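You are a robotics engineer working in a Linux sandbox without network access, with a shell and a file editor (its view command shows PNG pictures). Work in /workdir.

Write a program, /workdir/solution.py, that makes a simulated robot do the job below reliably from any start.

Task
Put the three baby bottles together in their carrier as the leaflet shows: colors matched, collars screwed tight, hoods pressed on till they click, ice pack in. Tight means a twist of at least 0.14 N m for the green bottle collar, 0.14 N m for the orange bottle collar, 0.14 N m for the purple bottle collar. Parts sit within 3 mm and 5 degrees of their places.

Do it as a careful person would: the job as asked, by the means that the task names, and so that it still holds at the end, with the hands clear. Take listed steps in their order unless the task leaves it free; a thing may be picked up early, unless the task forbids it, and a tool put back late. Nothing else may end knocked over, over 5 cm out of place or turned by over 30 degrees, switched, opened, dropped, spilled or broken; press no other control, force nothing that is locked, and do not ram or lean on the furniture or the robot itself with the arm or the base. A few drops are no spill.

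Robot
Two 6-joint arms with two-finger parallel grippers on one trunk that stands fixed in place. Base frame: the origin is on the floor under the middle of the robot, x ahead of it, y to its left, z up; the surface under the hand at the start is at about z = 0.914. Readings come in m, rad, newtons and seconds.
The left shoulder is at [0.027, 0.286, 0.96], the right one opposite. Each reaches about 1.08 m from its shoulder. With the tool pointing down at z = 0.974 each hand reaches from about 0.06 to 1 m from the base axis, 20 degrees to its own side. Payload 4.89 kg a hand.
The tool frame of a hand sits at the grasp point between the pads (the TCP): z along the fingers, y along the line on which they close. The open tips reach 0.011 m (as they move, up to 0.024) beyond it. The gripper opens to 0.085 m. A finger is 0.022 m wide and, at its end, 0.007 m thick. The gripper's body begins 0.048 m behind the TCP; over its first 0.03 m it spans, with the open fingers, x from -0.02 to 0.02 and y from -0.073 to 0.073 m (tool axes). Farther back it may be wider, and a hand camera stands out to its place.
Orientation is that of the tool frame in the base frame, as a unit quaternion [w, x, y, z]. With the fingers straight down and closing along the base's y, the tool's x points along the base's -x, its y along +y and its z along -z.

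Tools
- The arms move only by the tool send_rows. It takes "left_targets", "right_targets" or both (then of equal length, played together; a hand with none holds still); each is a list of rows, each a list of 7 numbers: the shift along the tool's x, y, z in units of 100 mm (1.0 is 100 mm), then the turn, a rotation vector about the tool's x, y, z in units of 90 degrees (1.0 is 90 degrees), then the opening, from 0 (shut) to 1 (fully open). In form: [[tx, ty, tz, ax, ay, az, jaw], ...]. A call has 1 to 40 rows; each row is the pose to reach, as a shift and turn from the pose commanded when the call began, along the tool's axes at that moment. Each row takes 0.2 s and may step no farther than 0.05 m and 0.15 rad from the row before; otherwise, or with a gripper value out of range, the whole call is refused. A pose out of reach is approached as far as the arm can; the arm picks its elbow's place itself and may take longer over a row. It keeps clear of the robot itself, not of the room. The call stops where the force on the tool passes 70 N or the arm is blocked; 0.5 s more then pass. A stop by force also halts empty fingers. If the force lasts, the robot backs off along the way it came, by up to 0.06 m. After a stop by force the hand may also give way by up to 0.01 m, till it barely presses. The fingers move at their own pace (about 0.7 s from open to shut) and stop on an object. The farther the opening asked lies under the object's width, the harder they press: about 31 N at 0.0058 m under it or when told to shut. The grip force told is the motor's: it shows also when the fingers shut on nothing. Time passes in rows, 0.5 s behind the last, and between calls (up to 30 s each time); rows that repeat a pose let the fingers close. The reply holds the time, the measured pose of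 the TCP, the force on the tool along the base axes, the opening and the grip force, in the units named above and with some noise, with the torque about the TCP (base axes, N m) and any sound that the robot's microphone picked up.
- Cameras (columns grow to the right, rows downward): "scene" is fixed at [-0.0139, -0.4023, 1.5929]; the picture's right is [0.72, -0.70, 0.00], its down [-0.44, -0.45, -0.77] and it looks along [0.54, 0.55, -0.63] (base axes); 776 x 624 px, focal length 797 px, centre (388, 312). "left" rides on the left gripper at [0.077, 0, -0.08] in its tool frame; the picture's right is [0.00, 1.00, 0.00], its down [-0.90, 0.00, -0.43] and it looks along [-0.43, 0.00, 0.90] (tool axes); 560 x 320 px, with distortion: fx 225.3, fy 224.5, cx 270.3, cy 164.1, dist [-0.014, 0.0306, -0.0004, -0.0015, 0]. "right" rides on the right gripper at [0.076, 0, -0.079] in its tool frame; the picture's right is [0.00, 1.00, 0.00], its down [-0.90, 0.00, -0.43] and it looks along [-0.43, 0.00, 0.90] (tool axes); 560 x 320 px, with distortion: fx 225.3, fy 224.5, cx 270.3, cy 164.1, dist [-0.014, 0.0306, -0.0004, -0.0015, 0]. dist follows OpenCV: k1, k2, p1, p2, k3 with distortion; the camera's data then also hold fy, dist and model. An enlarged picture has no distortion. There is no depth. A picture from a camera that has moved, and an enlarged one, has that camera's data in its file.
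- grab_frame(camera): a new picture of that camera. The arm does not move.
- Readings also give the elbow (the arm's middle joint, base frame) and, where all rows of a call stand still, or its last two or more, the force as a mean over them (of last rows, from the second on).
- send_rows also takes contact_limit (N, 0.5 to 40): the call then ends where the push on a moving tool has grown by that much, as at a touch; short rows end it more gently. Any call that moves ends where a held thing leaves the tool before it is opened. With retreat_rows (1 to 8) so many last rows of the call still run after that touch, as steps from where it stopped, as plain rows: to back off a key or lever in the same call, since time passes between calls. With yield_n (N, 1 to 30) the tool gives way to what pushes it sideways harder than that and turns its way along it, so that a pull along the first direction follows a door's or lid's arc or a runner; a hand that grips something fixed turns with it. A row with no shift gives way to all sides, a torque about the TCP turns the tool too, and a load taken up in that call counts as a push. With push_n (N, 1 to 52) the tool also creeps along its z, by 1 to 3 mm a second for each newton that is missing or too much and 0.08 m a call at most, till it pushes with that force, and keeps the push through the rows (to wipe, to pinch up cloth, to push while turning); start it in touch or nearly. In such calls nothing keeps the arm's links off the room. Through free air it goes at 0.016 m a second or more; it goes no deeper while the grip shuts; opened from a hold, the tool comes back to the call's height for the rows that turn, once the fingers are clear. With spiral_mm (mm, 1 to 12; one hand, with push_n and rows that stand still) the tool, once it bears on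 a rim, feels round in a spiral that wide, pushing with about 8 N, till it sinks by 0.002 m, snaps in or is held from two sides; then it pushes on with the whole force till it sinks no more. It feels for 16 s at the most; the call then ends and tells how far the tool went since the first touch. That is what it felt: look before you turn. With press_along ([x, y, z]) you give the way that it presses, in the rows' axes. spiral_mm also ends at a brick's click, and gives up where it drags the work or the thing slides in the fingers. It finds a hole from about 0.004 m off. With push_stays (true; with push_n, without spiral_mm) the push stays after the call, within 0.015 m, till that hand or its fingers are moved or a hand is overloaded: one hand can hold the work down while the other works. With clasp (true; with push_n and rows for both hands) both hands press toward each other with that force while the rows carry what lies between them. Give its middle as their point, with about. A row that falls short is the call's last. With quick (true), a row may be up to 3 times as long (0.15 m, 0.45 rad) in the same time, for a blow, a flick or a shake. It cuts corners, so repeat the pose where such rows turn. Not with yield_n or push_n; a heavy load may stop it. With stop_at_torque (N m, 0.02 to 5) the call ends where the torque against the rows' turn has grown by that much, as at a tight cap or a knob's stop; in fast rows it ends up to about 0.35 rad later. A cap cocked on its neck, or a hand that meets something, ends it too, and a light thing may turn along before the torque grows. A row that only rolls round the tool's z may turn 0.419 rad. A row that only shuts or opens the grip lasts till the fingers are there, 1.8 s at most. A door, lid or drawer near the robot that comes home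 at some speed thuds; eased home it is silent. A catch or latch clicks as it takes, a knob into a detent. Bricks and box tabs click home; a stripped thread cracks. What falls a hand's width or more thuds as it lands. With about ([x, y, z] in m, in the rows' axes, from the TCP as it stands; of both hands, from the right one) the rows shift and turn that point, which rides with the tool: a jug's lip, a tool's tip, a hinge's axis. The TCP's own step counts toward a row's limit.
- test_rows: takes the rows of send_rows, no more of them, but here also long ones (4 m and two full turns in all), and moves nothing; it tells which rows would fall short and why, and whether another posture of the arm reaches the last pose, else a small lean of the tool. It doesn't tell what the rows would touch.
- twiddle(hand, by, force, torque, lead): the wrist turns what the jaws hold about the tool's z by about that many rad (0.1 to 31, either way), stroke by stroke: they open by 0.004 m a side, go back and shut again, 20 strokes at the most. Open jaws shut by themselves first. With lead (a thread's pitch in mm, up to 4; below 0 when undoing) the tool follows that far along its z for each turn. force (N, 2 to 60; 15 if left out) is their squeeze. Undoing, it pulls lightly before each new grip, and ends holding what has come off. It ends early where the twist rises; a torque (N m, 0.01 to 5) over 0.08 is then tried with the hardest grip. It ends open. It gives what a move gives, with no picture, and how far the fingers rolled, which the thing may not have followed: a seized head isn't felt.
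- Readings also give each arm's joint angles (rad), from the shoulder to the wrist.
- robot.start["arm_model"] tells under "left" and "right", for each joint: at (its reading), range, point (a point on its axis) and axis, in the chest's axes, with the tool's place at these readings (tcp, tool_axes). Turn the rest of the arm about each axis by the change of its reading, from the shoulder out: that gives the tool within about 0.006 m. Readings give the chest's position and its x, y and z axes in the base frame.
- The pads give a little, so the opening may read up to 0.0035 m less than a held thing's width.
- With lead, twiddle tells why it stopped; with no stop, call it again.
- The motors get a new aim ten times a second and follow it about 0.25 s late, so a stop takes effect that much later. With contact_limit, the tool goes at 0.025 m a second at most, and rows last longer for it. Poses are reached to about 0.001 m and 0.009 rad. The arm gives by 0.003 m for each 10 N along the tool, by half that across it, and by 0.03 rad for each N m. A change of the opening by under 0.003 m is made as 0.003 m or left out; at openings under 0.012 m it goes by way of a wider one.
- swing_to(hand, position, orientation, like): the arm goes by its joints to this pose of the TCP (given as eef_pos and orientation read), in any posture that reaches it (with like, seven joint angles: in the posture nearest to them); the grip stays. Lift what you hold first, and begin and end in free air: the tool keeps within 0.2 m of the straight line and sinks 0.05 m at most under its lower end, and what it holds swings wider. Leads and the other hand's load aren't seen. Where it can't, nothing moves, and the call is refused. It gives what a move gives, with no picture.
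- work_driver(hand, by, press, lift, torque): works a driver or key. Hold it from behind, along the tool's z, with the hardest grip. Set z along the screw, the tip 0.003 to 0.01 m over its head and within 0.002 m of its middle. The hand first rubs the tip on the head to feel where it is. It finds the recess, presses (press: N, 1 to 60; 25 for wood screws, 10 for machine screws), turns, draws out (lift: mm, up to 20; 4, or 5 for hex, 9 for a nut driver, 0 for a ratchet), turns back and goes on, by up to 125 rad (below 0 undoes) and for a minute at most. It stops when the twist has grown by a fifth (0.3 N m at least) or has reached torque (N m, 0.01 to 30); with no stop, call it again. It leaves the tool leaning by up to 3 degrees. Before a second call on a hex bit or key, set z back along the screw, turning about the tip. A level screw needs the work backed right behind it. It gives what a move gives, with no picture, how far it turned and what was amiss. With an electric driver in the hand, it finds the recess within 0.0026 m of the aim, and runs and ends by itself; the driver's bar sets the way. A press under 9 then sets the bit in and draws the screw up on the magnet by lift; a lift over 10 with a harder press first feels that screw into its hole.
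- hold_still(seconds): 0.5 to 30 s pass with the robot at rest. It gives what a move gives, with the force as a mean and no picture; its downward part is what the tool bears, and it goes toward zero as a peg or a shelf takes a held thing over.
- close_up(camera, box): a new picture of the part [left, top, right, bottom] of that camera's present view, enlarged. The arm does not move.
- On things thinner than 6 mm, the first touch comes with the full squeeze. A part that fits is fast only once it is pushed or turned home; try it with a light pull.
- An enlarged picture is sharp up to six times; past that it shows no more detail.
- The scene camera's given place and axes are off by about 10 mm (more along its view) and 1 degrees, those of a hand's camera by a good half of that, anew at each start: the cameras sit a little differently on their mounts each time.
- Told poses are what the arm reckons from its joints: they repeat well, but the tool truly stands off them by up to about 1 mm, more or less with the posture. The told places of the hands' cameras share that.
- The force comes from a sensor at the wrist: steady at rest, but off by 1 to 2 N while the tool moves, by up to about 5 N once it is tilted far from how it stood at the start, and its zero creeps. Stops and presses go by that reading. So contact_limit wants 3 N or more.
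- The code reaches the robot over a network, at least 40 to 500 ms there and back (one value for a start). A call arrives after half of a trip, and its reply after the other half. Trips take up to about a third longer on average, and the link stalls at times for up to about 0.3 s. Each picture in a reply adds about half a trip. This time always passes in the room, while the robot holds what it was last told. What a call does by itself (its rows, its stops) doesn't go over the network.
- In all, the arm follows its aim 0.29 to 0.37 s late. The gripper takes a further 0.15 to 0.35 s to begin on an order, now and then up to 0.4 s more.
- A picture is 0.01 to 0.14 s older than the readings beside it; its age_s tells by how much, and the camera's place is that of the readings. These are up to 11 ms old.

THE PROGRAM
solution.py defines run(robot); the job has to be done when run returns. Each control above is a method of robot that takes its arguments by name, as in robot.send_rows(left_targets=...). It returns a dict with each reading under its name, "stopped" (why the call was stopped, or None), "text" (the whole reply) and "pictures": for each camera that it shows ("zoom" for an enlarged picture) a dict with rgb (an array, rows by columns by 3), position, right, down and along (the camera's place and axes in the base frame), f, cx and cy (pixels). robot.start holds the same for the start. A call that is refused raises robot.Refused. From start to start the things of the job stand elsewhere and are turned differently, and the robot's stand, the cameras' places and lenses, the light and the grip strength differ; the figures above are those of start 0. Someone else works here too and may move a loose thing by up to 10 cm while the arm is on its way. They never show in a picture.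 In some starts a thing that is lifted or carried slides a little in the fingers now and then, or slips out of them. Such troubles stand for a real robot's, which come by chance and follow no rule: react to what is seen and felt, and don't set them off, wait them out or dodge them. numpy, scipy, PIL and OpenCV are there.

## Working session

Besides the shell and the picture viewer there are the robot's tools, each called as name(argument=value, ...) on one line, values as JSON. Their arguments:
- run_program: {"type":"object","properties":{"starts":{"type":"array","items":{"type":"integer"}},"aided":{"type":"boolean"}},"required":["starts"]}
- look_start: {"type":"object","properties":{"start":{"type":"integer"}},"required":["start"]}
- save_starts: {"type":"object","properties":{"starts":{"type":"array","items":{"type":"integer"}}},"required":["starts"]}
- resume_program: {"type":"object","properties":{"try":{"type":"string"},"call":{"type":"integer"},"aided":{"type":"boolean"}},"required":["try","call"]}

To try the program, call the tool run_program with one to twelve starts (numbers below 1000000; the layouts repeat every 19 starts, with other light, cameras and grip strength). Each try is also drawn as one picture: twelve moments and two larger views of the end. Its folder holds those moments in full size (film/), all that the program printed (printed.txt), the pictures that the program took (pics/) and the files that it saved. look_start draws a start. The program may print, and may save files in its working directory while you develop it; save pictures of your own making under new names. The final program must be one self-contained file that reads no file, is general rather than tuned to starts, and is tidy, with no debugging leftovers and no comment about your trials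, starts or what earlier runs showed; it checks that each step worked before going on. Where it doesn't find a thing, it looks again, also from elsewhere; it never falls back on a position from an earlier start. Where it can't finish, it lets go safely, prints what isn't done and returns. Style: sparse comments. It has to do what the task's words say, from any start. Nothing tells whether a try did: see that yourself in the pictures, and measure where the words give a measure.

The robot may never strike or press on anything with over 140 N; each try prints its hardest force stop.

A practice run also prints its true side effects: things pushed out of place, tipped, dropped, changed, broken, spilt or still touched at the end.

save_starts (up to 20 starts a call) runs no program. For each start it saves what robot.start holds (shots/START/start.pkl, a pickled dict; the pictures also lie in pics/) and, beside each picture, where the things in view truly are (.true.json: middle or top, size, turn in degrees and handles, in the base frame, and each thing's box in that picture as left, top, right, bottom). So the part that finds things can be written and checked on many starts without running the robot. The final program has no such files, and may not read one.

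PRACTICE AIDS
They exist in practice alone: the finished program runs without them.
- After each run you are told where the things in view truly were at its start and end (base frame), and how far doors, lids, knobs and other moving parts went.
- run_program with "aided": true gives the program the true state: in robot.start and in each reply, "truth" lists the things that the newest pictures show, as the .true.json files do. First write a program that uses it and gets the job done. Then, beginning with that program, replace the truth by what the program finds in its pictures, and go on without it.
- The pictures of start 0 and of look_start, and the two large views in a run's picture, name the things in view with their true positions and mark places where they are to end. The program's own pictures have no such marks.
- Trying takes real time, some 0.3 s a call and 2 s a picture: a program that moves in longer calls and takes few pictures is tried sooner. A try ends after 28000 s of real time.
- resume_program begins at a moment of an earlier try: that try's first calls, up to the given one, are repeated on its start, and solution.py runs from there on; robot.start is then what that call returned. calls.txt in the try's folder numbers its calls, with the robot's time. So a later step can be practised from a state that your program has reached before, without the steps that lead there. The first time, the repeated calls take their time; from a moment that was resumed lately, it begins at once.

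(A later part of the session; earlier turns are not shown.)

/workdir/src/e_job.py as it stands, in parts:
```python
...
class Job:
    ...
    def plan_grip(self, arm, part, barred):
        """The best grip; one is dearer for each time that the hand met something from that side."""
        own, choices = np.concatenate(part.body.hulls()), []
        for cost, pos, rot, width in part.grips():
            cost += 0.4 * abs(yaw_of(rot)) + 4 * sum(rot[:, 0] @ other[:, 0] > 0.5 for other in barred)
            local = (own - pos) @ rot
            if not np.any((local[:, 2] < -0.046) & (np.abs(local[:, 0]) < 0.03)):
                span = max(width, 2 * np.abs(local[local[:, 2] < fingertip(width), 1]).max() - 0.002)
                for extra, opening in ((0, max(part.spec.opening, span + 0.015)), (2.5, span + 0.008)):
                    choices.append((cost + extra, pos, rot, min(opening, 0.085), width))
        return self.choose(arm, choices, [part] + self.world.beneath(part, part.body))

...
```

```bash
cd /workdir && sed -i 's/fingertip(width), 1\]).max() - 0.002)/fingertip(width), 1]).max(initial=0) - 0.002)/' src/e_job.py && ./build.sh dev/wrap.py; awk 'length>120{print FILENAME": "FNR}' src/*.py; cd dev; python t_c.py 027_start115
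```

```text
start115 0.35 b[371 392]>[449 371] c[366 -47]>[406 -47] h[ 392 -212]>[ 450 -227] i[468 499]>[498 447] h1.187
```

run_program(starts=[115,74,80,117,118,119,120,121,122,123,124,125], aided=true)

```text
start 115: the program ran to its end; ended at 1262 s after 702 calls; force stops 0; side effects: none; picture: runs/028_start115/film.png
truly, at the start (base frame, m): bottle carrier middle [0.512, 0.196, 0.932], turned -84.0 degrees; green travel bottle middle [0.535, 0.421, 0.969], turned -102.0 degrees; vent tube middle [0.565, 0.529, 0.977], turned -81.0 degrees; bottle nipple middle [0.445, 0.005, 0.934], turned -99.0 degrees; orange travel bottle middle [0.645, 0.427, 0.969], turned -95.0 degrees; vent tube middle [0.619, 0.537, 0.977], turned -81.0 degrees; bottle nipple middle [0.512, -0.051, 0.934], turned -109.0 degrees; purple travel bottle middle [0.371, 0.392, 0.969], turned -77.0 degrees; vent tube middle [0.674, 0.545, 0.977], turned -81.0 degrees; bottle nipple middle [0.569, -0.029, 0.934], turned -78.0 degrees; ice pack middle [0.468, 0.499, 0.951], turned -93.0 degrees; green bottle collar middle [0.611, -0.113, 0.924], turned -60.0 degrees; green bottle hood middle [0.538, -0.189, 0.937], turned -76.0 degrees; orange bottle collar middle [0.366, -0.047, 0.924], turned -60.0 degrees; orange bottle hood middle [0.7, -0.141, 0.937], turned -96.0 degrees; purple bottle collar middle [0.444, -0.108, 0.924], turned -101.0 degrees
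truly, at the end (base frame, m): bottle carrier middle [0.512, 0.196, 0.932], turned -84.0 degrees; green travel bottle middle [0.489, 0.271, 0.975], turned -155.0 degrees; vent tube middle [0.502, 0.116, 0.994], turned -93.0 degrees; orange travel bottle middle [0.497, 0.193, 0.975], turned -139.0 degrees; vent tube middle [0.497, 0.194, 0.994], turned -80.0 degrees; purple travel bottle middle [0.502, 0.116, 0.975], turned -84.0 degrees; vent tube middle [0.488, 0.272, 0.994], turned -88.0 degrees; ice pack middle [0.557, 0.2, 0.957], turned -84.0 degrees; green bottle collar middle [0.489, 0.271, 1.03], turned -59.0 degrees; green bottle hood middle [0.489, 0.271, 1.058], turned -70.0 degrees; orange bottle collar middle [0.497, 0.193, 1.03], turned -43.0 degrees; orange bottle hood middle [0.497, 0.193, 1.058], turned -94.0 degrees; purple bottle collar middle [0.502, 0.116, 1.03], turned -99.0 degrees; purple bottle hood middle [0.502, 0.116, 1.058], turned -50.0 degrees; vent drying stand middle [0.619, 0.537, 0.963], turned -81.0 degrees
purple vent: the purple vent is not in the hand
real 1549 cpu 32 sim 1261.9 calls 702

start 74: the program ran to its end; ended at 1441 s after 881 calls; force stops 0; side effects: none; picture: runs/028_start74/film.png
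truly, at the start (base frame, m): bottle carrier middle [0.472, 0.175, 0.932], turned -78.0 degrees; green travel bottle middle [0.52, 0.366, 0.969], turned -71.0 degrees; vent tube middle [0.5, 0.498, 0.977], turned -89.0 degrees; bottle nipple middle [0.434, -0.01, 0.934], turned -73.0 degrees; orange travel bottle middle [0.642, 0.311, 0.969], turned -74.0 degrees; vent tube middle [0.555, 0.499, 0.977], turned -89.0 degrees; bottle nipple middle [0.539, -0.023, 0.934], turned -103.0 degrees; purple travel bottle middle [0.428, 0.358, 0.969], turned -90.0 degrees; vent tube middle [0.61, 0.501, 0.977], turned -89.0 degrees; bottle nipple middle [0.613, -0.004, 0.934], turned -89.0 degrees; ice pack middle [0.369, 0.496, 0.951], turned -97.0 degrees; green bottle collar middle [0.603, -0.084, 0.924], turned -101.0 degrees; green bottle hood middle [0.519, -0.157, 0.937], turned -97.0 degrees; orange bottle collar middle [0.439, -0.113, 0.924], turned -85.0 degrees; orange bottle hood middle [0.728, -0.088, 0.937], turned -117.0 degrees; purple bottle collar middle [0.512, -0.092, 0.924], turned -84.0 degrees
truly, at the end (base frame, m): bottle carrier middle [0.472, 0.175, 0.932], turned -78.0 degrees; green travel bottle middle [0.439, 0.247, 0.975], turned -118.0 degrees; vent tube middle [0.473, 0.093, 0.994], turned -65.0 degrees; orange travel bottle middle [0.455, 0.171, 0.975], turned -123.0 degrees; vent tube middle [0.455, 0.17, 0.994], turned -93.0 degrees; purple travel bottle middle [0.473, 0.094, 0.975], turned -90.0 degrees; vent tube middle [0.44, 0.247, 0.994], turned -89.0 degrees; ice pack middle [0.517, 0.184, 0.957], turned -78.0 degrees; green bottle collar middle [0.439, 0.247, 1.03], turned -97.0 degrees; green bottle hood middle [0.439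, 0.247, 1.058], turned -83.0 degrees; orange bottle collar middle [0.455, 0.171, 1.03], turned -80.0 degrees; orange bottle hood middle [0.455, 0.171, 1.058], turned -135.0 degrees; purple bottle collar middle [0.473, 0.094, 1.03], turned -15.0 degrees; purple bottle hood middle [0.473, 0.094, 1.058], turned -80.0 degrees; vent drying stand middle [0.555, 0.5, 0.963], turned -89.0 degrees
orange hood: stopped in row 8 (right hand): the held thing left the tool; the commanded pose is now the measured one
orange hood: stopped in row 4 (right hand): the held thing left the tool; the commanded pose is now the measured one
orange hood: the hand fell short
orange hood: the hand fell short
orange hood: the hand fell short
real 1782 cpu 42 sim 1441.1 calls 881

start 80: the program ran to its end; ended at 1202 s after 704 calls; force stops 0; side effects: none; picture: runs/028_start80/film.png
truly, at the start (base frame, m): bottle carrier middle [0.523, 0.18, 0.932], turned -83.0 degrees; green travel bottle middle [0.547, 0.383, 0.969], turned -110.0 degrees; vent tube middle [0.493, 0.495, 0.977], turned -56.0 degrees; bottle nipple middle [0.439, -0.037, 0.934], turned -68.0 degrees; orange travel bottle middle [0.725, 0.369, 0.969], turned -90.0 degrees; vent tube middle [0.539, 0.526, 0.977], turned -56.0 degrees; bottle nipple middle [0.513, 0.01, 0.934], turned -93.0 degrees; purple travel bottle middle [0.393, 0.305, 0.969], turned -103.0 degrees; vent tube middle [0.584, 0.557, 0.977], turned -56.0 degrees; bottle nipple middle [0.626, -0.021, 0.934], turned -93.0 degrees; ice pack middle [0.375, 0.548, 0.951], turned -87.0 degrees; green bottle collar middle [0.673, -0.089, 0.924], turned -90.0 degrees; green bottle hood middle [0.512, -0.197, 0.937], turned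 -107.0 degrees; orange bottle collar middle [0.348, -0.016, 0.924], turned -65.0 degrees; orange bottle hood middle [0.696, -0.194, 0.937], turned -121.0 degrees; purple bottle collar middle [0.582, -0.081, 0.924], turned -81.0 degrees
truly, at the end (base frame, m): bottle carrier middle [0.523, 0.18, 0.932], turned -83.0 degrees; green travel bottle middle [0.498, 0.255, 0.975], turned -157.0 degrees; vent tube middle [0.517, 0.1, 0.994], turned -64.0 degrees; orange travel bottle middle [0.507, 0.177, 0.975], turned -139.0 degrees; vent tube middle [0.507, 0.177, 0.994], turned -60.0 degrees; purple travel bottle middle [0.517, 0.1, 0.975], turned -112.0 degrees; ice pack middle [0.569, 0.186, 0.957], turned -83.0 degrees; green bottle collar middle [0.498, 0.255, 1.03], turned -88.0 degrees; green bottle hood middle [0.498, 0.255, 1.058], turned -99.0 degrees; orange bottle collar middle [0.507, 0.177, 1.03], turned -59.0 degrees; orange bottle hood middle [0.507, 0.177, 1.058], turned -158.0 degrees; purple bottle collar middle [0.517, 0.1, 1.03], turned -80.0 degrees; purple bottle hood middle [0.517, 0.1, 1.058], turned -72.0 degrees; vent drying stand middle [0.539, 0.526, 0.963], turned -56.0 degrees
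green bottle: stopped in row 3 (left hand): the held thing left the tool; the commanded pose is now the measured one
real 1503 cpu 30 sim 1201.6 calls 704

start 117: the program ran to its end; ended at 1286 s after 716 calls; force stops 0; side effects: none; picture: runs/028_start117/film.png
truly, at the start (base frame, m): bottle carrier middle [0.506, 0.194, 0.932], turned -112.0 degrees; green travel bottle middle [0.527, 0.387, 0.969], turned -91.0 degrees; vent tube middle [0.616, 0.493, 0.977], turned -100.0 degrees; bottle nipple middle [0.453, -0.023, 0.934], turned -117.0 degrees; orange travel bottle middle [0.672, 0.367, 0.969], turned -70.0 degrees; vent tube middle [0.671, 0.484, 0.977], turned -100.0 degrees; bottle nipple middle [0.536, -0.041, 0.934], turned -63.0 degrees; purple travel bottle middle [0.444, 0.403, 0.969], turned -125.0 degrees; vent tube middle [0.725, 0.475, 0.977], turned -100.0 degrees; bottle nipple middle [0.626, -0.027, 0.934], turned -94.0 degrees; ice pack middle [0.476, 0.522, 0.951], turned -121.0 degrees; green bottle collar middle [0.646, -0.09, 0.924], turned -83.0 degrees; green bottle hood middle [0.512, -0.217, 0.937], turned -107.0 degrees; orange bottle collar middle [0.41, -0.117, 0.924], turned -83.0 degrees; orange bottle hood middle [0.665, -0.206, 0.937], turned -101.0 degrees; purple bottle collar middle [0.522, -0.134, 0.924], turned -101.0 degrees
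truly, at the end (base frame, m): bottle carrier middle [0.506, 0.195, 0.932], turned -112.0 degrees; green travel bottle middle [0.521, 0.274, 0.975], turned -161.0 degrees; vent tube middle [0.46, 0.13, 0.994], turned -131.0 degrees; orange travel bottle middle [0.491, 0.202, 0.975], turned -66.0 degrees; purple travel bottle middle [0.46, 0.13, 0.975], turned -155.0 degrees; vent tube middle [0.49, 0.202, 0.994], turned -149.0 degrees; ice pack middle [0.547, 0.178, 0.957], turned -112.0 degrees; green bottle collar middle [0.521, 0.274, 1.03], turned -109.0 degrees; green bottle hood middle [0.521, 0.274, 1.058], turned -129.0 degrees; orange bottle collar middle [0.491, 0.202, 1.03], turned -116.0 degrees; orange bottle hood middle [0.491, 0.202, 1.058], turned -125.0 degrees; purple bottle collar middle [0.46, 0.13, 1.03], turned -153.0 degrees; purple bottle hood middle [0.46, 0.13, 1.058], turned -113.0 degrees
real 1665 cpu 32 sim 1286.4 calls 716

start 118: the program ran to its end; ended at 1320 s after 679 calls; force stops 0; side effects: none; picture: runs/028_start118/film.png
truly, at the start (base frame, m): bottle carrier middle [0.523, 0.18, 0.932], turned -83.0 degrees; green travel bottle middle [0.547, 0.383, 0.969], turned -110.0 degrees; vent tube middle [0.493, 0.495, 0.977], turned -56.0 degrees; bottle nipple middle [0.439, -0.037, 0.934], turned -68.0 degrees; orange travel bottle middle [0.725, 0.369, 0.969], turned -90.0 degrees; vent tube middle [0.539, 0.526, 0.977], turned -56.0 degrees; bottle nipple middle [0.513, 0.01, 0.934], turned -93.0 degrees; purple travel bottle middle [0.393, 0.305, 0.969], turned -103.0 degrees; vent tube middle [0.584, 0.557, 0.977], turned -56.0 degrees; bottle nipple middle [0.626, -0.021, 0.934],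 turned -93.0 degrees; ice pack middle [0.375, 0.548, 0.951], turned -87.0 degrees; green bottle collar middle [0.673, -0.089, 0.924], turned -90.0 degrees; green bottle hood middle [0.512, -0.197, 0.937], turned -107.0 degrees; orange bottle collar middle [0.348, -0.016, 0.924], turned -65.0 degrees; orange bottle hood middle [0.696, -0.194, 0.937], turned -121.0 degrees; purple bottle collar middle [0.582, -0.081, 0.924], turned -81.0 degrees
truly, at the end (base frame, m): bottle carrier middle [0.523, 0.18, 0.932], turned -84.0 degrees; green travel bottle middle [0.499, 0.256, 0.975], turned -160.0 degrees; vent tube middle [0.515, 0.101, 0.994], turned -62.0 degrees; orange travel bottle middle [0.506, 0.178, 0.975], turned -146.0 degrees; vent tube middle [0.506, 0.177, 0.994], turned -67.0 degrees; purple travel bottle middle [0.516, 0.101, 0.975], turned -113.0 degrees; vent tube middle [0.498, 0.256, 0.994], turned -62.0 degrees; ice pack middle [0.569, 0.185, 0.957], turned -84.0 degrees; green bottle collar middle [0.499, 0.256, 1.03], turned -85.0 degrees; green bottle hood middle [0.499, 0.256, 1.058], turned -99.0 degrees; orange bottle collar middle [0.506, 0.178, 1.03], turned -73.0 degrees; orange bottle hood middle [0.506, 0.178, 1.058], turned -159.0 degrees; purple bottle collar middle [0.516, 0.101, 1.03], turned -80.0 degrees; purple bottle hood middle [0.516, 0.101, 1.058], turned -73.0 degrees; vent drying stand middle [0.539, 0.526, 0.963], turned -56.0 degrees
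real 1583 cpu 28 sim 1319.8 calls 679

start 119: the program ran to its end; ended at 1290 s after 744 calls; force stops 0; side effects: none; picture: runs/028_start119/film.png
truly, at the start (base frame, m): bottle carrier middle [0.529, 0.182, 0.932], turned -73.0 degrees; green travel bottle middle [0.513, 0.374, 0.969], turned -80.0 degrees; vent tube middle [0.534, 0.489, 0.977], turned -56.0 degrees; bottle nipple middle [0.461, 0.002, 0.934], turned -87.0 degrees; orange travel bottle middle [0.666, 0.319, 0.969], turned -88.0 degrees; vent tube middle [0.579, 0.52, 0.977], turned -56.0 degrees; bottle nipple middle [0.523, -0.007, 0.934], turned -106.0 degrees; purple travel bottle middle [0.391, 0.394, 0.969], turned -127.0 degrees; vent tube middle [0.625, 0.551, 0.977], turned -56.0 degrees; bottle nipple middle [0.666, -0.002, 0.934], turned -115.0 degrees; ice pack middle [0.399, 0.565, 0.951], turned -74.0 degrees; green bottle collar middle [0.623, -0.088, 0.924], turned -87.0 degrees; green bottle hood middle [0.522, -0.177, 0.937], turned -111.0 degrees; orange bottle collar middle [0.358, -0.008, 0.924], turned -104.0 degrees; orange bottle hood middle [0.662, -0.189, 0.937], turned -95.0 degrees; purple bottle collar middle [0.543, -0.099, 0.924], turned -69.0 degrees
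truly, at the end (base frame, m): bottle carrier middle [0.529, 0.182, 0.932], turned -73.0 degrees; green travel bottle middle [0.491, 0.251, 0.975], turned -118.0 degrees; vent tube middle [0.535, 0.102, 0.994], turned -45.0 degrees; orange travel bottle middle [0.512, 0.176, 0.975], turned -130.0 degrees; vent tube middle [0.512, 0.176, 0.994], turned -51.0 degrees; purple travel bottle middle [0.535, 0.102, 0.975], turned -123.0 degrees; vent tube middle [0.491, 0.251, 0.994], turned -48.0 degrees; ice pack middle [0.572, 0.195, 0.957], turned -73.0 degrees; green bottle collar middle [0.491, 0.251, 1.03], turned -62.0 degrees; green bottle hood middle [0.491, 0.251, 1.058], turned -90.0 degrees; orange bottle collar middle [0.512, 0.176, 1.03], turned -77.0 degrees; orange bottle hood middle [0.512, 0.176, 1.058], turned -123.0 degrees; purple bottle collar middle [0.535, 0.102, 1.03], turned -83.0 degrees; purple bottle hood middle [0.535, 0.102, 1.058], turned -95.0 degrees; vent drying stand middle [0.579, 0.52, 0.963], turned -56.0 degrees
orange nipple: stopped in row 7 (right hand): the held thing left the tool; the commanded pose is now the measured one
ice pack: the ice pack did not stay in its place
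real 1524 cpu 36 sim 1289.9 calls 744

start 120: the program ran to its end; ended at 1233 s after 711 calls; force stops 0; side effects: none; picture: runs/028_start120/film.png
truly, at the start (base frame, m): bottle carrier middle [0.584, 0.177, 0.932], turned -76.0 degrees; green travel bottle middle [0.546, 0.423, 0.969], turned -75.0 degrees; vent tube middle [0.559, 0.516, 0.977], turned -89.0 degrees; bottle nipple middle [0.473, -0.036, 0.934], turned -84.0 degrees; orange travel bottle middle [0.647, 0.382, 0.969], turned -108.0 degrees; vent tube middle [0.614, 0.517, 0.977], turned -89.0 degrees; bottle nipple middle [0.532, -0.004, 0.934], turned -98.0 degrees; purple travel bottle middle [0.44, 0.356, 0.969], turned -114.0 degrees; vent tube middle [0.669, 0.518, 0.977], turned -89.0 degrees; bottle nipple middle [0.626, -0.006, 0.934], turned -86.0 degrees; ice pack middle [0.363, 0.394, 0.951], turned -93.0 degrees; green bottle collar middle [0.601, -0.074, 0.924], turned -69.0 degrees; green bottle hood middle [0.515, -0.157, 0.937], turned -95.0 degrees; orange bottle collar middle [0.376, -0.047, 0.924], turned -80.0 degrees; orange bottle hood middle [0.682, -0.116, 0.937], turned -125.0 degrees; purple bottle collar middle [0.444, -0.096, 0.924], turned -87.0 degrees
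truly, at the end (base frame, m): bottle carrier middle [0.584, 0.177, 0.932], turned -76.0 degrees; green travel bottle middle [0.549, 0.249, 0.975], turned -130.0 degrees; vent tube middle [0.587, 0.097, 0.994], turned -88.0 degrees; orange travel bottle middle [0.567, 0.173, 0.975], turned -158.0 degrees; vent tube middle [0.566, 0.172, 0.994], turned -96.0 degrees; purple travel bottle middle [0.587, 0.097, 0.975], turned -112.0 degrees; vent tube middle [0.549, 0.248, 0.994], turned -91.0 degrees; ice pack middle [0.627, 0.189, 0.957], turned -76.0 degrees; green bottle collar middle [0.549, 0.249, 1.03], turned -71.0 degrees; green bottle hood middle [0.549, 0.249, 1.058], turned -82.0 degrees; orange bottle collar middle [0.567, 0.173, 1.03], turned -105.0 degrees; orange bottle hood middle [0.567, 0.173, 1.058], turned -156.0 degrees; purple bottle collar middle [0.587, 0.097, 1.03], turned -76.0 degrees; purple bottle hood middle [0.587, 0.097, 1.058], turned -164.0 degrees; vent drying stand middle [0.614, 0.517, 0.963], turned -89.0 degrees
purple hood: the purple hood is not in the hand
real 1511 cpu 32 sim 1233.4 calls 711

start 121: the program ran to its end; ended at 1174 s after 700 calls; force stops 0; side effects: none; picture: runs/028_start121/film.png
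truly, at the start (base frame, m): bottle carrier middle [0.57, 0.163, 0.932], turned -96.0 degrees; green travel bottle middle [0.533, 0.363, 0.969], turned -95.0 degrees; vent tube middle [0.524, 0.494, 0.977], turned -58.0 degrees; bottle nipple middle [0.412, 0.003, 0.934], turned -108.0 degrees; orange travel bottle middle [0.627, 0.381, 0.969], turned -83.0 degrees; vent tube middle [0.571, 0.523, 0.977], turned -58.0 degrees; bottle nipple middle [0.529, -0.008, 0.934], turned -105.0 degrees; purple travel bottle middle [0.418, 0.284, 0.969], turned -66.0 degrees; vent tube middle [0.617, 0.552, 0.977], turned -58.0 degrees; bottle nipple middle [0.546, -0.071, 0.934], turned -100.0 degrees; ice pack middle [0.377, 0.529, 0.951], turned -69.0 degrees; green bottle collar middle [0.605, -0.102, 0.924], turned -89.0 degrees; green bottle hood middle [0.535, -0.161, 0.937], turned -69.0 degrees; orange bottle collar middle [0.339, -0.051, 0.924], turned -80.0 degrees; orange bottle hood middle [0.645, -0.195, 0.937], turned -95.0 degrees; purple bottle collar middle [0.455, -0.083, 0.924], turned -106.0 degrees
truly, at the end (base frame, m): bottle carrier middle [0.57, 0.163, 0.932], turned -96.0 degrees; green travel bottle middle [0.561, 0.242, 0.975], turned -64.0 degrees; vent tube middle [0.551, 0.165, 0.994], turned -72.0 degrees; orange travel bottle middle [0.552, 0.165, 0.975], turned -52.0 degrees; vent tube middle [0.546, 0.087, 0.994], turned -72.0 degrees; purple travel bottle middle [0.545, 0.087, 0.975], turned -82.0 degrees; vent tube middle [0.56, 0.242, 0.994], turned -72.0 degrees; ice pack middle [0.615, 0.159, 0.957], turned -96.0 degrees; green bottle collar middle [0.561, 0.242, 1.03], turned -94.0 degrees; green bottle hood middle [0.561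, 0.242, 1.058], turned -76.0 degrees; orange bottle collar middle [0.552, 0.165, 1.03], turned -116.0 degrees; orange bottle hood middle [0.552, 0.165, 1.058], turned -101.0 degrees; purple bottle collar middle [0.545, 0.087, 1.03], turned -113.0 degrees; purple bottle hood middle [0.545, 0.087, 1.058], turned -106.0 degrees; vent drying stand middle [0.571, 0.523, 0.963], turned -58.0 degrees
real 1444 cpu 31 sim 1174.4 calls 700

start 122: the program ran to its end; ended at 1137 s after 701 calls; force stops 0; side effects: none; picture: runs/028_start122/film.png
truly, at the start (base frame, m): bottle carrier middle [0.501, 0.156, 0.932], turned -77.0 degrees; green travel bottle middle [0.556, 0.395, 0.969], turned -108.0 degrees; vent tube middle [0.494, 0.54, 0.977], turned -85.0 degrees; bottle nipple middle [0.346, 0.058, 0.934], turned -71.0 degrees; orange travel bottle middle [0.639, 0.325, 0.969], turned -80.0 degrees; vent tube middle [0.548, 0.544, 0.977], turned -85.0 degrees; bottle nipple middle [0.529, -0.019, 0.934], turned -104.0 degrees; purple travel bottle middle [0.391, 0.393, 0.969], turned -68.0 degrees; vent tube middle [0.603, 0.549, 0.977], turned -85.0 degrees; bottle nipple middle [0.597, -0.02, 0.934], turned -100.0 degrees; ice pack middle [0.413, 0.518, 0.951], turned -75.0 degrees; green bottle collar middle [0.638, -0.091, 0.924], turned -60.0 degrees; green bottle hood middle [0.543, -0.198, 0.937], turned -110.0 degrees; orange bottle collar middle [0.449, -0.124, 0.924], turned -116.0 degrees; orange bottle hood middle [0.628, -0.195, 0.937], turned -70.0 degrees; purple bottle collar middle [0.529, -0.118, 0.924], turned -76.0 degrees
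truly, at the end (base frame, m): bottle carrier middle [0.501, 0.156, 0.932], turned -77.0 degrees; green travel bottle middle [0.468, 0.227, 0.975], turned -151.0 degrees; vent tube middle [0.502, 0.076, 0.994], turned -85.0 degrees; orange travel bottle middle [0.483, 0.152, 0.975], turned -122.0 degrees; vent tube middle [0.483, 0.152, 0.994], turned -72.0 degrees; purple travel bottle middle [0.502, 0.076, 0.975], turned -71.0 degrees; vent tube middle [0.467, 0.227, 0.994], turned -84.0 degrees; ice pack middle [0.544, 0.167, 0.957], turned -77.0 degrees; green bottle collar middle [0.468, 0.227, 1.03], turned -49.0 degrees; green bottle hood middle [0.468, 0.227, 1.058], turned -96.0 degrees; orange bottle collar middle [0.483, 0.152, 1.03], turned -101.0 degrees; orange bottle hood middle [0.483, 0.152, 1.058], turned -57.0 degrees; purple bottle collar middle [0.502, 0.076, 1.03], turned -48.0 degrees; purple bottle hood middle [0.502, 0.076, 1.058], turned -104.0 degrees; vent drying stand middle [0.548, 0.544, 0.963], turned -85.0 degrees
real 1439 cpu 30 sim 1137.1 calls 701

start 123: the program ran to its end; ended at 1179 s after 681 calls; force stops 0; side effects: none; picture: runs/028_start123/film.png
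truly, at the start (base frame, m): bottle carrier middle [0.536, 0.18, 0.932], turned -111.0 degrees; green travel bottle middle [0.516, 0.411, 0.969], turned -89.0 degrees; vent tube middle [0.623, 0.545, 0.977], turned -121.0 degrees; bottle nipple middle [0.342, 0.101, 0.934], turned -105.0 degrees; orange travel bottle middle [0.586, 0.378, 0.969], turned -95.0 degrees; vent tube middle [0.67, 0.517, 0.977], turned -121.0 degrees; bottle nipple middle [0.448, -0.043, 0.934], turned -102.0 degrees; purple travel bottle middle [0.372, 0.252, 0.969], turned -54.0 degrees; vent tube middle [0.718, 0.488, 0.977], turned -121.0 degrees; bottle nipple middle [0.578, -0.013, 0.934], turned -75.0 degrees; ice pack middle [0.517, 0.531, 0.951], turned -89.0 degrees; green bottle collar middle [0.629, -0.084, 0.924], turned -102.0 degrees; green bottle hood middle [0.528, -0.161, 0.937], turned -91.0 degrees; orange bottle collar middle [0.377, -0.018, 0.924], turned -107.0 degrees; orange bottle hood middle [0.638, -0.2, 0.937], turned -96.0 degrees; purple bottle collar middle [0.511, -0.09, 0.924], turned -75.0 degrees
truly, at the end (base frame, m): bottle carrier middle [0.537, 0.179, 0.932], turned -111.0 degrees; green travel bottle middle [0.549, 0.257, 0.975], turned -77.0 degrees; vent tube middle [0.494, 0.111, 0.994], turned -153.0 degrees; orange travel bottle middle [0.521, 0.184, 0.975], turned -83.0 degrees; vent tube middle [0.521, 0.184, 0.994], turned -155.0 degrees; purple travel bottle middle [0.494, 0.111, 0.975], turned -84.0 degrees; vent tube middle [0.549, 0.257, 0.994], turned -155.0 degrees; ice pack middle [0.578, 0.163, 0.957], turned -111.0 degrees; green bottle collar middle [0.549, 0.257, 1.03], turned -126.0 degrees; green bottle hood middle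 [0.549, 0.257, 1.058], turned -112.0 degrees; orange bottle collar middle [0.521, 0.184, 1.03], turned -130.0 degrees; orange bottle hood middle [0.521, 0.184, 1.058], turned -118.0 degrees; purple bottle collar middle [0.494, 0.111, 1.03], turned -51.0 degrees; purple bottle hood middle [0.494, 0.111, 1.058], turned -87.0 degrees
real 1497 cpu 29 sim 1178.5 calls 681

start 124: the program ran to its end; ended at 1471 s after 786 calls; force stops 0; side effects: none; picture: runs/028_start124/film.png
truly, at the start (base frame, m): bottle carrier middle [0.509, 0.168, 0.932], turned -107.0 degrees; green travel bottle middle [0.526, 0.378, 0.969], turned -86.0 degrees; vent tube middle [0.575, 0.499, 0.977], turned -81.0 degrees; bottle nipple middle [0.455, -0.004, 0.934], turned -98.0 degrees; orange travel bottle middle [0.647, 0.396, 0.969], turned -55.0 degrees; vent tube middle [0.63, 0.507, 0.977], turned -81.0 degrees; bottle nipple middle [0.549, -0.002, 0.934], turned -97.0 degrees; purple travel bottle middle [0.375, 0.387, 0.969], turned -81.0 degrees; vent tube middle [0.684, 0.515, 0.977], turned -81.0 degrees; bottle nipple middle [0.637, -0.019, 0.934], turned -80.0 degrees; ice pack middle [0.465, 0.537, 0.951], turned -79.0 degrees; green bottle collar middle [0.617, -0.092, 0.924], turned -69.0 degrees; green bottle hood middle [0.535, -0.193, 0.937], turned -104.0 degrees; orange bottle collar middle [0.382, -0.011, 0.924], turned -93.0 degrees; orange bottle hood middle [0.714, -0.177, 0.937], turned -96.0 degrees; purple bottle collar middle [0.483, -0.08, 0.924], turned -62.0 degrees
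truly, at the end (base frame, m): bottle carrier middle [0.506, 0.167, 0.932], turned -105.0 degrees; green travel bottle middle [0.51, 0.246, 0.975], turned -70.0 degrees; vent tube middle [0.47, 0.096, 0.994], turned -109.0 degrees; orange travel bottle middle [0.491, 0.171, 0.975], turned 33.0 degrees; vent tube middle [0.491, 0.171, 0.994], turned -96.0 degrees; purple travel bottle middle [0.47, 0.096, 0.975], turned -110.0 degrees; vent tube middle [0.51, 0.245, 0.994], turned -112.0 degrees; ice pack middle [0.551, 0.157, 0.957], turned -104.0 degrees; green bottle collar middle [0.51, 0.246, 1.03], turned -89.0 degrees; green bottle hood middle [0.51, 0.246, 1.058], turned -120.0 degrees; orange bottle collar middle [0.491, 0.171, 1.03], turned -99.0 degrees; orange bottle hood middle [0.491, 0.171, 1.058], turned -119.0 degrees; purple bottle collar middle [0.47, 0.096, 1.03], turned -78.0 degrees; purple bottle hood middle [0.47, 0.096, 1.058], turned -120.0 degrees; vent drying stand middle [0.63, 0.507, 0.963], turned -81.0 degrees
truly, parts that move: serving drawer slides from 0 (shut) to 430 (open) mm: 0 at the start, 0 to 0 on the way, 0 at the end; wrap top drawer slides from 0 (shut) to 430 (open) mm: 0 at the start, 0 to 0 on the way, 0 at the end
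orange bottle: stopped in row 5 (left hand): the held thing left the tool; the commanded pose is now the measured one
real 1810 cpu 38 sim 1471.0 calls 786

start 125: the program ran to its end; ended at 1197 s after 678 calls; force stops 0; side effects: none; picture: runs/028_start125/film.png
truly, at the start (base frame, m): bottle carrier middle [0.488, 0.202, 0.932], turned -94.0 degrees; green travel bottle middle [0.647, 0.297, 0.969], turned -109.0 degrees; vent tube middle [0.49, 0.495, 0.977], turned -78.0 degrees; bottle nipple middle [0.397, 0.006, 0.934], turned -98.0 degrees; orange travel bottle middle [0.624, 0.374, 0.969], turned -89.0 degrees; vent tube middle [0.543, 0.506, 0.977], turned -78.0 degrees; bottle nipple middle [0.534, 0.001, 0.934], turned -126.0 degrees; purple travel bottle middle [0.4, 0.422, 0.969], turned -100.0 degrees; vent tube middle [0.597, 0.517, 0.977], turned -78.0 degrees; bottle nipple middle [0.636, 0.002, 0.934], turned -111.0 degrees; ice pack middle [0.405, 0.56, 0.951], turned -83.0 degrees; green bottle collar middle [0.636, -0.113, 0.924], turned -69.0 degrees; green bottle hood middle [0.545, -0.224, 0.937], turned -93.0 degrees; orange bottle collar middle [0.435, -0.092, 0.924], turned -97.0 degrees; orange bottle hood middle [0.649, -0.205, 0.937], turned -126.0 degrees; purple bottle collar middle [0.531, -0.119, 0.924], turned -77.0 degrees
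truly, at the end (base frame, m): bottle carrier middle [0.488, 0.202, 0.932], turned -94.0 degrees; green travel bottle middle [0.478, 0.281, 0.975], turned -91.0 degrees; vent tube middle [0.464, 0.124, 0.994], turned -96.0 degrees; orange travel bottle middle [0.472, 0.203, 0.975], turned -147.0 degrees; purple travel bottle middle [0.464, 0.124, 0.975], turned -118.0 degrees; vent tube middle [0.471, 0.203, 0.994], turned -105.0 degrees; ice pack middle [0.533, 0.199, 0.957], turned -94.0 degrees; green bottle collar middle [0.478, 0.281, 1.03], turned -88.0 degrees; green bottle hood middle [0.478, 0.281, 1.058], turned -98.0 degrees; orange bottle collar middle [0.472, 0.203, 1.03], turned -117.0 degrees; orange bottle hood middle [0.472, 0.203, 1.058], turned -130.0 degrees; purple bottle collar middle [0.464, 0.124, 1.03], turned -85.0 degrees; purple bottle hood middle [0.464, 0.124, 1.058], turned -117.0 degrees; vent drying stand middle [0.543, 0.506, 0.963], turned -78.0 degrees
real 1468 cpu 28 sim 1197.2 calls 678
```

```bash
cd /workdir; cp -r src /tmp/src_028; wc -l src/*; ls runs | tail -14; python dev/odd.py 028_start74 30
```

```text
   62 src/a_head.py
  171 src/b1_view.py
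  216 src/b2_fit.py
   97 src/b3_search.py
  239 src/c_arm.py
  307 src/d_world.py
  576 src/e_job.py
 1668 total
027_start116
027_start82
028_start115
028_start117
028_start118
028_start119
028_start120
028_start121
028_start122
028_start123
028_start124
028_start125
028_start74
028_start80
== 028_start74
  181.4 #129 take green vent left gap 0.0152 19.7 yaw 0.01 lean 1
  218.6 #157 take orange vent left gap 0.0152 30.4 yaw 0.00 lean 1
  912.4 #555 lower short 3.3 yaw -0.00 F [-0.6 -1.1 1.7] <green hood
  913.7 #556 lower short 3.2 yaw 0.00 F [-0.1 -1. 1.2] <green hood
  931.0 #557 ! send_rows rows<insert<install None ['the right tool went since the first touch: [-0.0001, 0.0008, -0.0001]']
  983.6 #588 ! send_rows rows<go<move stopped in row 8 (right hand): the held thing left the tool ['heard: thud']
  1003.6 #602 identify orange hood True [546.6 80.4 934.9] tilt 112 score 0.90 err [ 0.6 0.4 -0.1] tt 112
  1023.9 #613 take orange hood right gap 0.042 18.3 yaw -0.22 lean 23
  1030.0 #619 mh [ 5. 0.7 20.3] pitch 135.0 0.63 err [ 0.2 0.9 -0.2] tt 112 <orange hood
  1037.4 #625 mh [ 2.2 -0.1 24.5] pitch 135.0 0.73 err [ 0.4 1. -5. ] tt 89 <orange hood
  1041.5 #627 lower short -4.4 yaw -2.30 F [-1.7 -1.2 0.1] <orange hood
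  1045.0 #629 set_down [ 600.6 43.5 1017.8] lean 45
  1067.2 #644 identify orange hood True [617.1 63.2 934.9] tilt 112 score 0.87 err [1.1 0.2 0.9] tt 110
  1088.3 #653 take orange hood right gap 0.0411 17.9 yaw -2.13 lean 32
  1091.5 #657 mh [ 6.9 -0.4 7.1] pitch 80.0 0.37 err [0.2 0.3 0.9] tt 99 <orange hood
  1096.7 #660 ! send_rows rows<go<move stopped in row 4 (right hand): the held thing left the tool []
  1096.7 #660 TROUBLE in set_down stopped in row 4 (right hand): the held thing left the tool
  1103.8 #664 ! send_rows rows<go<move None ['right hand out of reach, approached as far as the arm can: row 2 (row 2: joint 3 at its end (1 is at the shoulder); short by 0
  1121.2 #677 identify orange hood True [545.6 53.8 937.2] tilt 180 score 0.88
  1144.7 #689 take orange hood right gap 0.0407 15.3 yaw 2.61 lean 45
  1150.8 #695 mh [ 2.1 -1.4 10.1] pitch 135.0 0.44 err [0.6 0.9 0.2] tt 180 <orange hood
  1162.3 #701 mh [ 2.1 -0. 11.5] pitch 144.1 0.78 err [-0.1 0.4 -0.7] tt 90 <orange hood
  1169.9 #705 set_down [ 604.4 51.2 1013.9] lean 54
  1192.7 #720 identify orange hood True [618. 67.3 934.9] tilt 112 score 0.88 err [ 1. 0.3 -0.1] tt 112
  1217.4 #731 take orange hood right gap 0.0416 18.0 yaw -2.02 lean 32
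  1220.6 #735 mh [ 6.9 -0.2 6.8] pitch 80.0 0.39 err [ 0.1 0.2 -0. ] tt 100 <orange hood
  1228.3 #741 mh [9. 0.1 4.7] pitch 71.6 0.73 err [ 0.8 -1.6 3.2] tt 8 <orange hood
  1232.2 #743 lower short 4.6 yaw -1.26 F [-2. -1.4 -0.9] <orange hood
  1235.7 #745 set_down [ 613.6 52.9 1009.4] lean 63
  1240.3 #747 ! send_rows rows<go<move None ['right hand out of reach, approached as far as the arm can: row 6 (row 6: joint 3 at its end (1 is at the shoulder); short by 0
  tq [.15,.16,.16,.19,.19,.2,.22] [.03,.03,.1,.14,.15,.16,.17,.17,.2,.19,.22] [.12,.13,.14,.15,.17,.17,.18,.19,.21,.21]
```

```bash
cd /workdir; cat src/a_head.py src/c_arm.py
```

```text
"""Assemble three baby bottles in their carrier and put the ice pack in."""
import re
from contextlib import suppress
from dataclasses import dataclass
from functools import cache
from itertools import combinations, pairwise, product, takewhile

import cv2
import numpy as np
from scipy.optimize import least_squares
from scipy.spatial.transform import Rotation

TABLE = 0.914
CLEAR = 1.125  # an empty hand passes over everything at this height
SQUEEZE, RELEASE = 0.006, 0.018
UP = np.array([0.0, 0.0, 1.0])
COLOURS = ("green", "orange", "purple")


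class Trouble(Exception):
    """A step did not work."""


class DeadEnd(Trouble):
    """A step cannot work as things stand."""


def turn(vector):
    return Rotation.from_rotvec(vector).as_matrix()


def turn_between(first, second):
    """The rotation vector, in the outer axes, that takes one frame to another."""
    return Rotation.from_matrix(second @ first.T).as_rotvec()


def norm(vector):
    return np.linalg.norm(vector, axis=-1)


def unit(vector):
    return vector / np.maximum(norm(vector), 1e-9)[..., None]


def wrap(angle, period=2 * np.pi):
    return (angle + period / 2) % period - period / 2


def at_height(point, z):
    return np.array([point[0], point[1], z])


def down(yaw=0.0, pitch=0.0, roll=0.0):
    """Tool pointing down; pitch swings the fingers away from the camera's side."""
    return turn(yaw * UP) @ np.diag([-1.0, 1.0, -1.0]) @ turn([roll, -pitch, 0.0])


def level(yaw, dip):
    """Tool pointing along yaw with its camera on top."""
    return down(yaw + np.pi, dip - np.pi / 2)


class Chain:
    """Kinematics of one arm."""

    USED = [0, 1, 3, 4, 5, 6]

    def __init__(self, start, side):
        model = start["arm_model"][side]
        axes, origin = np.array(start["chest axes"]), np.array(start["chest position"])
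        self.home = np.array(model["at"])[self.USED]
        self.limits = np.array(model["range"])[self.USED]
        self.points = np.array(model["point"])[self.USED] @ axes + origin
        self.axes = unit(np.array(model["axis"])[self.USED] @ axes)
        self.tcp = np.array(model["tcp"]) @ axes + origin
        self.tool = Rotation.from_matrix((np.array(model["tool_axes"]) @ axes).T).as_matrix()

    def forward(self, joints):
        rot, shift, points, axes = np.eye(3), np.zeros(3), [], []
        for point, axis, step in zip(self.points, self.axes, turn(self.axes * (joints - self.home)[:, None])):
            points.append(rot @ point + shift)
            axes.append(rot @ axis)
            rot = rot @ step
            shift = points[-1] - rot @ point
        return rot @ self.tcp + shift, rot @ self.tool, np.array(points), np.array(axes)

    def solve(self, pos, rot, joints=None):
        """Joint angles for a pose, well inside their ranges, or None."""
        joints = np.array(self.home if joints is None else joints, float)
        for _ in range(30):
            at, facing, points, axes = self.forward(joints)
            error = np.r_[pos - at, 0.3 * turn_between(facing, rot)]
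            if np.abs(error).max() < 3e-4:
                joints[5] = wrap(joints[5])
                inside = np.all((joints > self.limits[:, 0] + 0.05) & (joints < self.limits[:, 1] - 0.05))
                return joints if inside and joints[2] > 0.25 else None
            jacobian = np.c_[np.cross(axes, at - points), 0.3 * axes].T
            step = jacobian.T @ np.linalg.solve(jacobian @ jacobian.T + 1e-5 * np.eye(6), error)
            joints += step * min(1, 0.5 / np.abs(step).max())
        return None


class Rig:
    """The robot and its latest readings."""

    def __init__(self, robot):
        self.robot = robot
        self.now = robot.start
        self.clicked = False

    def call(self, name, **arguments):
        try:
            reply = getattr(self.robot, name)(**arguments)
        except self.robot.Refused as refusal:
            raise Trouble(f"{name} was refused: {refusal}")
        if "left_eef_pos" in reply:
            self.now = reply
            self.clicked |= bool(re.search("heard:.*(snap|click)", reply["text"]))
        return reply


class Arm:
    def __init__(self, rig, side):
        self.rig, self.side = rig, side
        self.sign = 1 if side == "left" else -1
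        self.chain = Chain(rig.robot.start, side)
        self.opening = 0.085
        self.camera = np.zeros(6), np.zeros(3)
        self.part = self.caught = self.held = None

    def read(self, name):
        return np.array(self.rig.now[f"{self.side}_{name}"], float)

    @property
    def pos(self):
        return self.read("eef_pos")

    @property
    def rot(self):
        return Rotation.from_quat(np.roll(self.read("orientation"), -1)).as_matrix()

    @property
    def gap(self):
        return float(self.read("finger_gap"))

    @property
    def joints(self):
        return self.read("joint angles")[Chain.USED]

    @property
    def load(self):
        """The held body where it is now."""
        return self.held.carried(self.pos, self.rot)

    def view(self, picture):
        view = View(picture, self.pos, self.rot, self.gap).adjust(*self.camera)
        view.covers = [] if self.held is None else self.load.hulls()
        return view

    def look(self):
        return self.view(self.rig.call("grab_frame", camera=self.side)["pictures"][self.side])

    def rows(self, steps, control="send_rows", **options):
        """Play steps of (shift in m, turn in rad), given in the tool's axes."""
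        jaw = min(1.0, self.opening / 0.085)
        rows = [[*np.divide(step[:3], 0.1), *np.divide(step[3:], np.pi / 2), jaw] for step in steps]
        return self.rig.call(control, **{self.side + "_targets": np.array(rows).tolist()}, **options)

    def step_to(self, pos, rot):
        return np.r_[(pos - self.pos) @ self.rot, turn_between(self.rot, rot) @ self.rot]

    def go(self, pos=None, rot=None, step=0.04, rest=0, **options):
        """Move straight to a pose; True if nothing stopped the move."""
        pos = self.pos if pos is None else pos
        rot = self.rot if rot is None else rot
        for _ in range(4):
            whole = self.step_to(pos, rot)
            count = int(np.ceil(max(1, norm(whole[:3]) / step, norm(whole[3:]) / 0.14)))
            shares = np.minimum(np.arange(1, count + rest + 1) / count, 1)[:40]
            if self.rows(np.outer(shares, whole), **options)["stopped"]:
                return False
            if shares[-1] == 1:
                break
        return True

    def settle(self, pos, rot):
        for _ in range(3):
            self.go(pos, rot, step=0.025, rest=1)
            if norm(self.pos - pos) < 0.0005 and norm(turn_between(self.rot, rot)) < 0.005:
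                break

    def feel(self, pos, rot=None, limit=5):
        """Move gently to a pose; True if something was touched on the way."""
        return not self.go(pos, rot, step=0.004, contact_limit=limit)

    def descend(self, pos, rot):
        """Come down gently to a pose; False if something is in the way."""
        return not self.feel(pos, self.lean(pos, rot)) or self.pos[2] < pos[2] + 0.002

    def grip(self, opening):
        self.opening = opening
        self.rows(np.zeros((2, 6)))

    def roll(self, angle, rate=0.4, **options):
        count = 1 + int(abs(angle) / rate)
        return self.rows([[0, 0, 0, 0, 0, angle * (i + 1) / count] for i in range(count)], **options)

    def swing(self, pos, rot, joints):
        quaternion = np.roll(Rotation.from_matrix(rot).as_quat(), 1)
        for _ in range(5):
            with suppress(Trouble):
                self.rig.call("swing_to", hand=self.side, position=pos.tolist(), orientation=quaternion.tolist(),
                              like=np.insert(joints, 2, 0).tolist())
            if norm(self.pos - pos) < 0.02 and norm(turn_between(self.rot, rot)) < 0.2:
                return
        raise Trouble("the arm did not get round")

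    def reaches(self, pos, rot):
        joints = self.chain.solve(pos, rot)
        return joints is not None and np.sin(joints[4]) > 0.3

    def clears_body(self, pos, rot):
        """Whether the hand can come down to a pose without the arm folding into the robot."""
        steps = [self.step_to(pos + lift * UP, rot) for lift in (0.16, 0.08, -0.01)]
        return "robot's body" not in self.rows(steps, "test_rows")["text"]

    def points(self, pos, rot):
        """Points all over the hand and its load."""
        return pos + np.vstack([hand_points(self.opening + RELEASE), *self.held.hulls()]) @ rot.T

    def links(self, pos, rot):
        """Points round the lower side of the forearm and the wrist, whose housings jut out past the joints."""
        angles = self.chain.solve(pos, rot)
        joints = [] if angles is None else self.chain.forward(angles)[2][2:5]
        joints = np.array([*joints, pos - 0.242 * rot[:, 2], pos - 0.2 * rot[:, 2]])
        jut = 0.05 * unit(np.diff(joints, axis=0))
        spine = np.linspace(joints[:-1] - jut, joints[1:] + jut, 12)
        skin = 0.062 * unit(np.array([way for way in product((-1, 0, 1), (-1, 0, 1), (-1, 0)) if any(way)]))
        return (spine.reshape(-1, 1, 3) + skin).reshape(-1, 3)

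    def outward(self, pos, rot):
        """How much the fingers point away from the shoulder."""
        return rot[:, 2] @ unit(at_height(pos - self.chain.points[0], 0))

    def lean(self, pos, rot):
        """The orientation, leaned outward as far as it takes to reach a distant pos."""
        away = at_height(pos - self.chain.points[0], 0)
        angles = np.arange(0, 0.5 + max(0, -self.outward(pos, rot)), 0.05)
        leans = (turn(angle * np.cross(unit(away), UP)) @ rot for angle in angles)
        return next((lean for lean in leans if norm(away) < 0.55 or self.reaches(pos, lean)), rot)

    def move(self, pos, rot, step=0.04, rest=0):
        start = self.pos, self.rot
        if not self.go(pos, self.lean(pos, rot), step, rest):
            raise Trouble(self.rig.now["stopped"])
        if norm(self.pos - pos) > 0.02:
            self.go(*start, step)
            raise Trouble("the hand fell short")

    def rise(self, height):
        if self.pos[2] < height - 0.005:
            self.move(at_height(self.pos, height), self.rot, step=0.025)

    def route(self, pos, rot):
        """Poses on a straight line to another, turning the way that the joints allow."""
        first, last = self.joints, self.chain.solve(pos, self.lean(pos, rot))
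        if last is None or np.abs(last - first).max() < 1.8:
            return []
        return [(self.pos + share * (pos - self.pos), self.chain.forward(first + share * (last - first))[1])
                for share in (0.25, 0.5, 0.75)]

    def sweep(self, pos, rot):
        """The heights of the TCP on its route to a pose, each with the points of the arm and its load."""
        for (start, first), (end, last) in pairwise([(self.pos, self.rot), *self.route(pos, rot), (pos, rot)]):
            spin = turn_between(first, last)
            for share in np.linspace(0, 1, 2 + int(norm(end - start) / 0.02 + norm(spin) / 0.1)):
                at = start + share * (end - start)
                way = self.lean(at, turn(share * spin) @ first)
                yield at[2], np.vstack([self.points(at, way), self.links(at, way)])

    def travel(self, pos, rot, height):
        """Rise to a height, cross over and come down to pos."""
        if norm(self.pos - pos) < 0.002 and norm(turn_between(self.rot, rot)) < 0.02:
            return
        over = at_height(pos, max(height, pos[2]))
        self.rise(over[2])
        for pose in self.route(over, rot):
            self.move(*pose)
        self.move(over, rot, rest=int(height <= pos[2]))
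        if height > pos[2]:
            self.move(pos, rot, step=0.025, rest=1)

    def park(self):
        spot = np.array([0.3, 0.55 if self.side == "left" else -0.38, 1.25])
        try:
            self.travel(spot, down(), spot[2])
        except Trouble:
            self.rise(CLEAR + 0.05)
            self.swing(spot, down(), self.chain.home)
```

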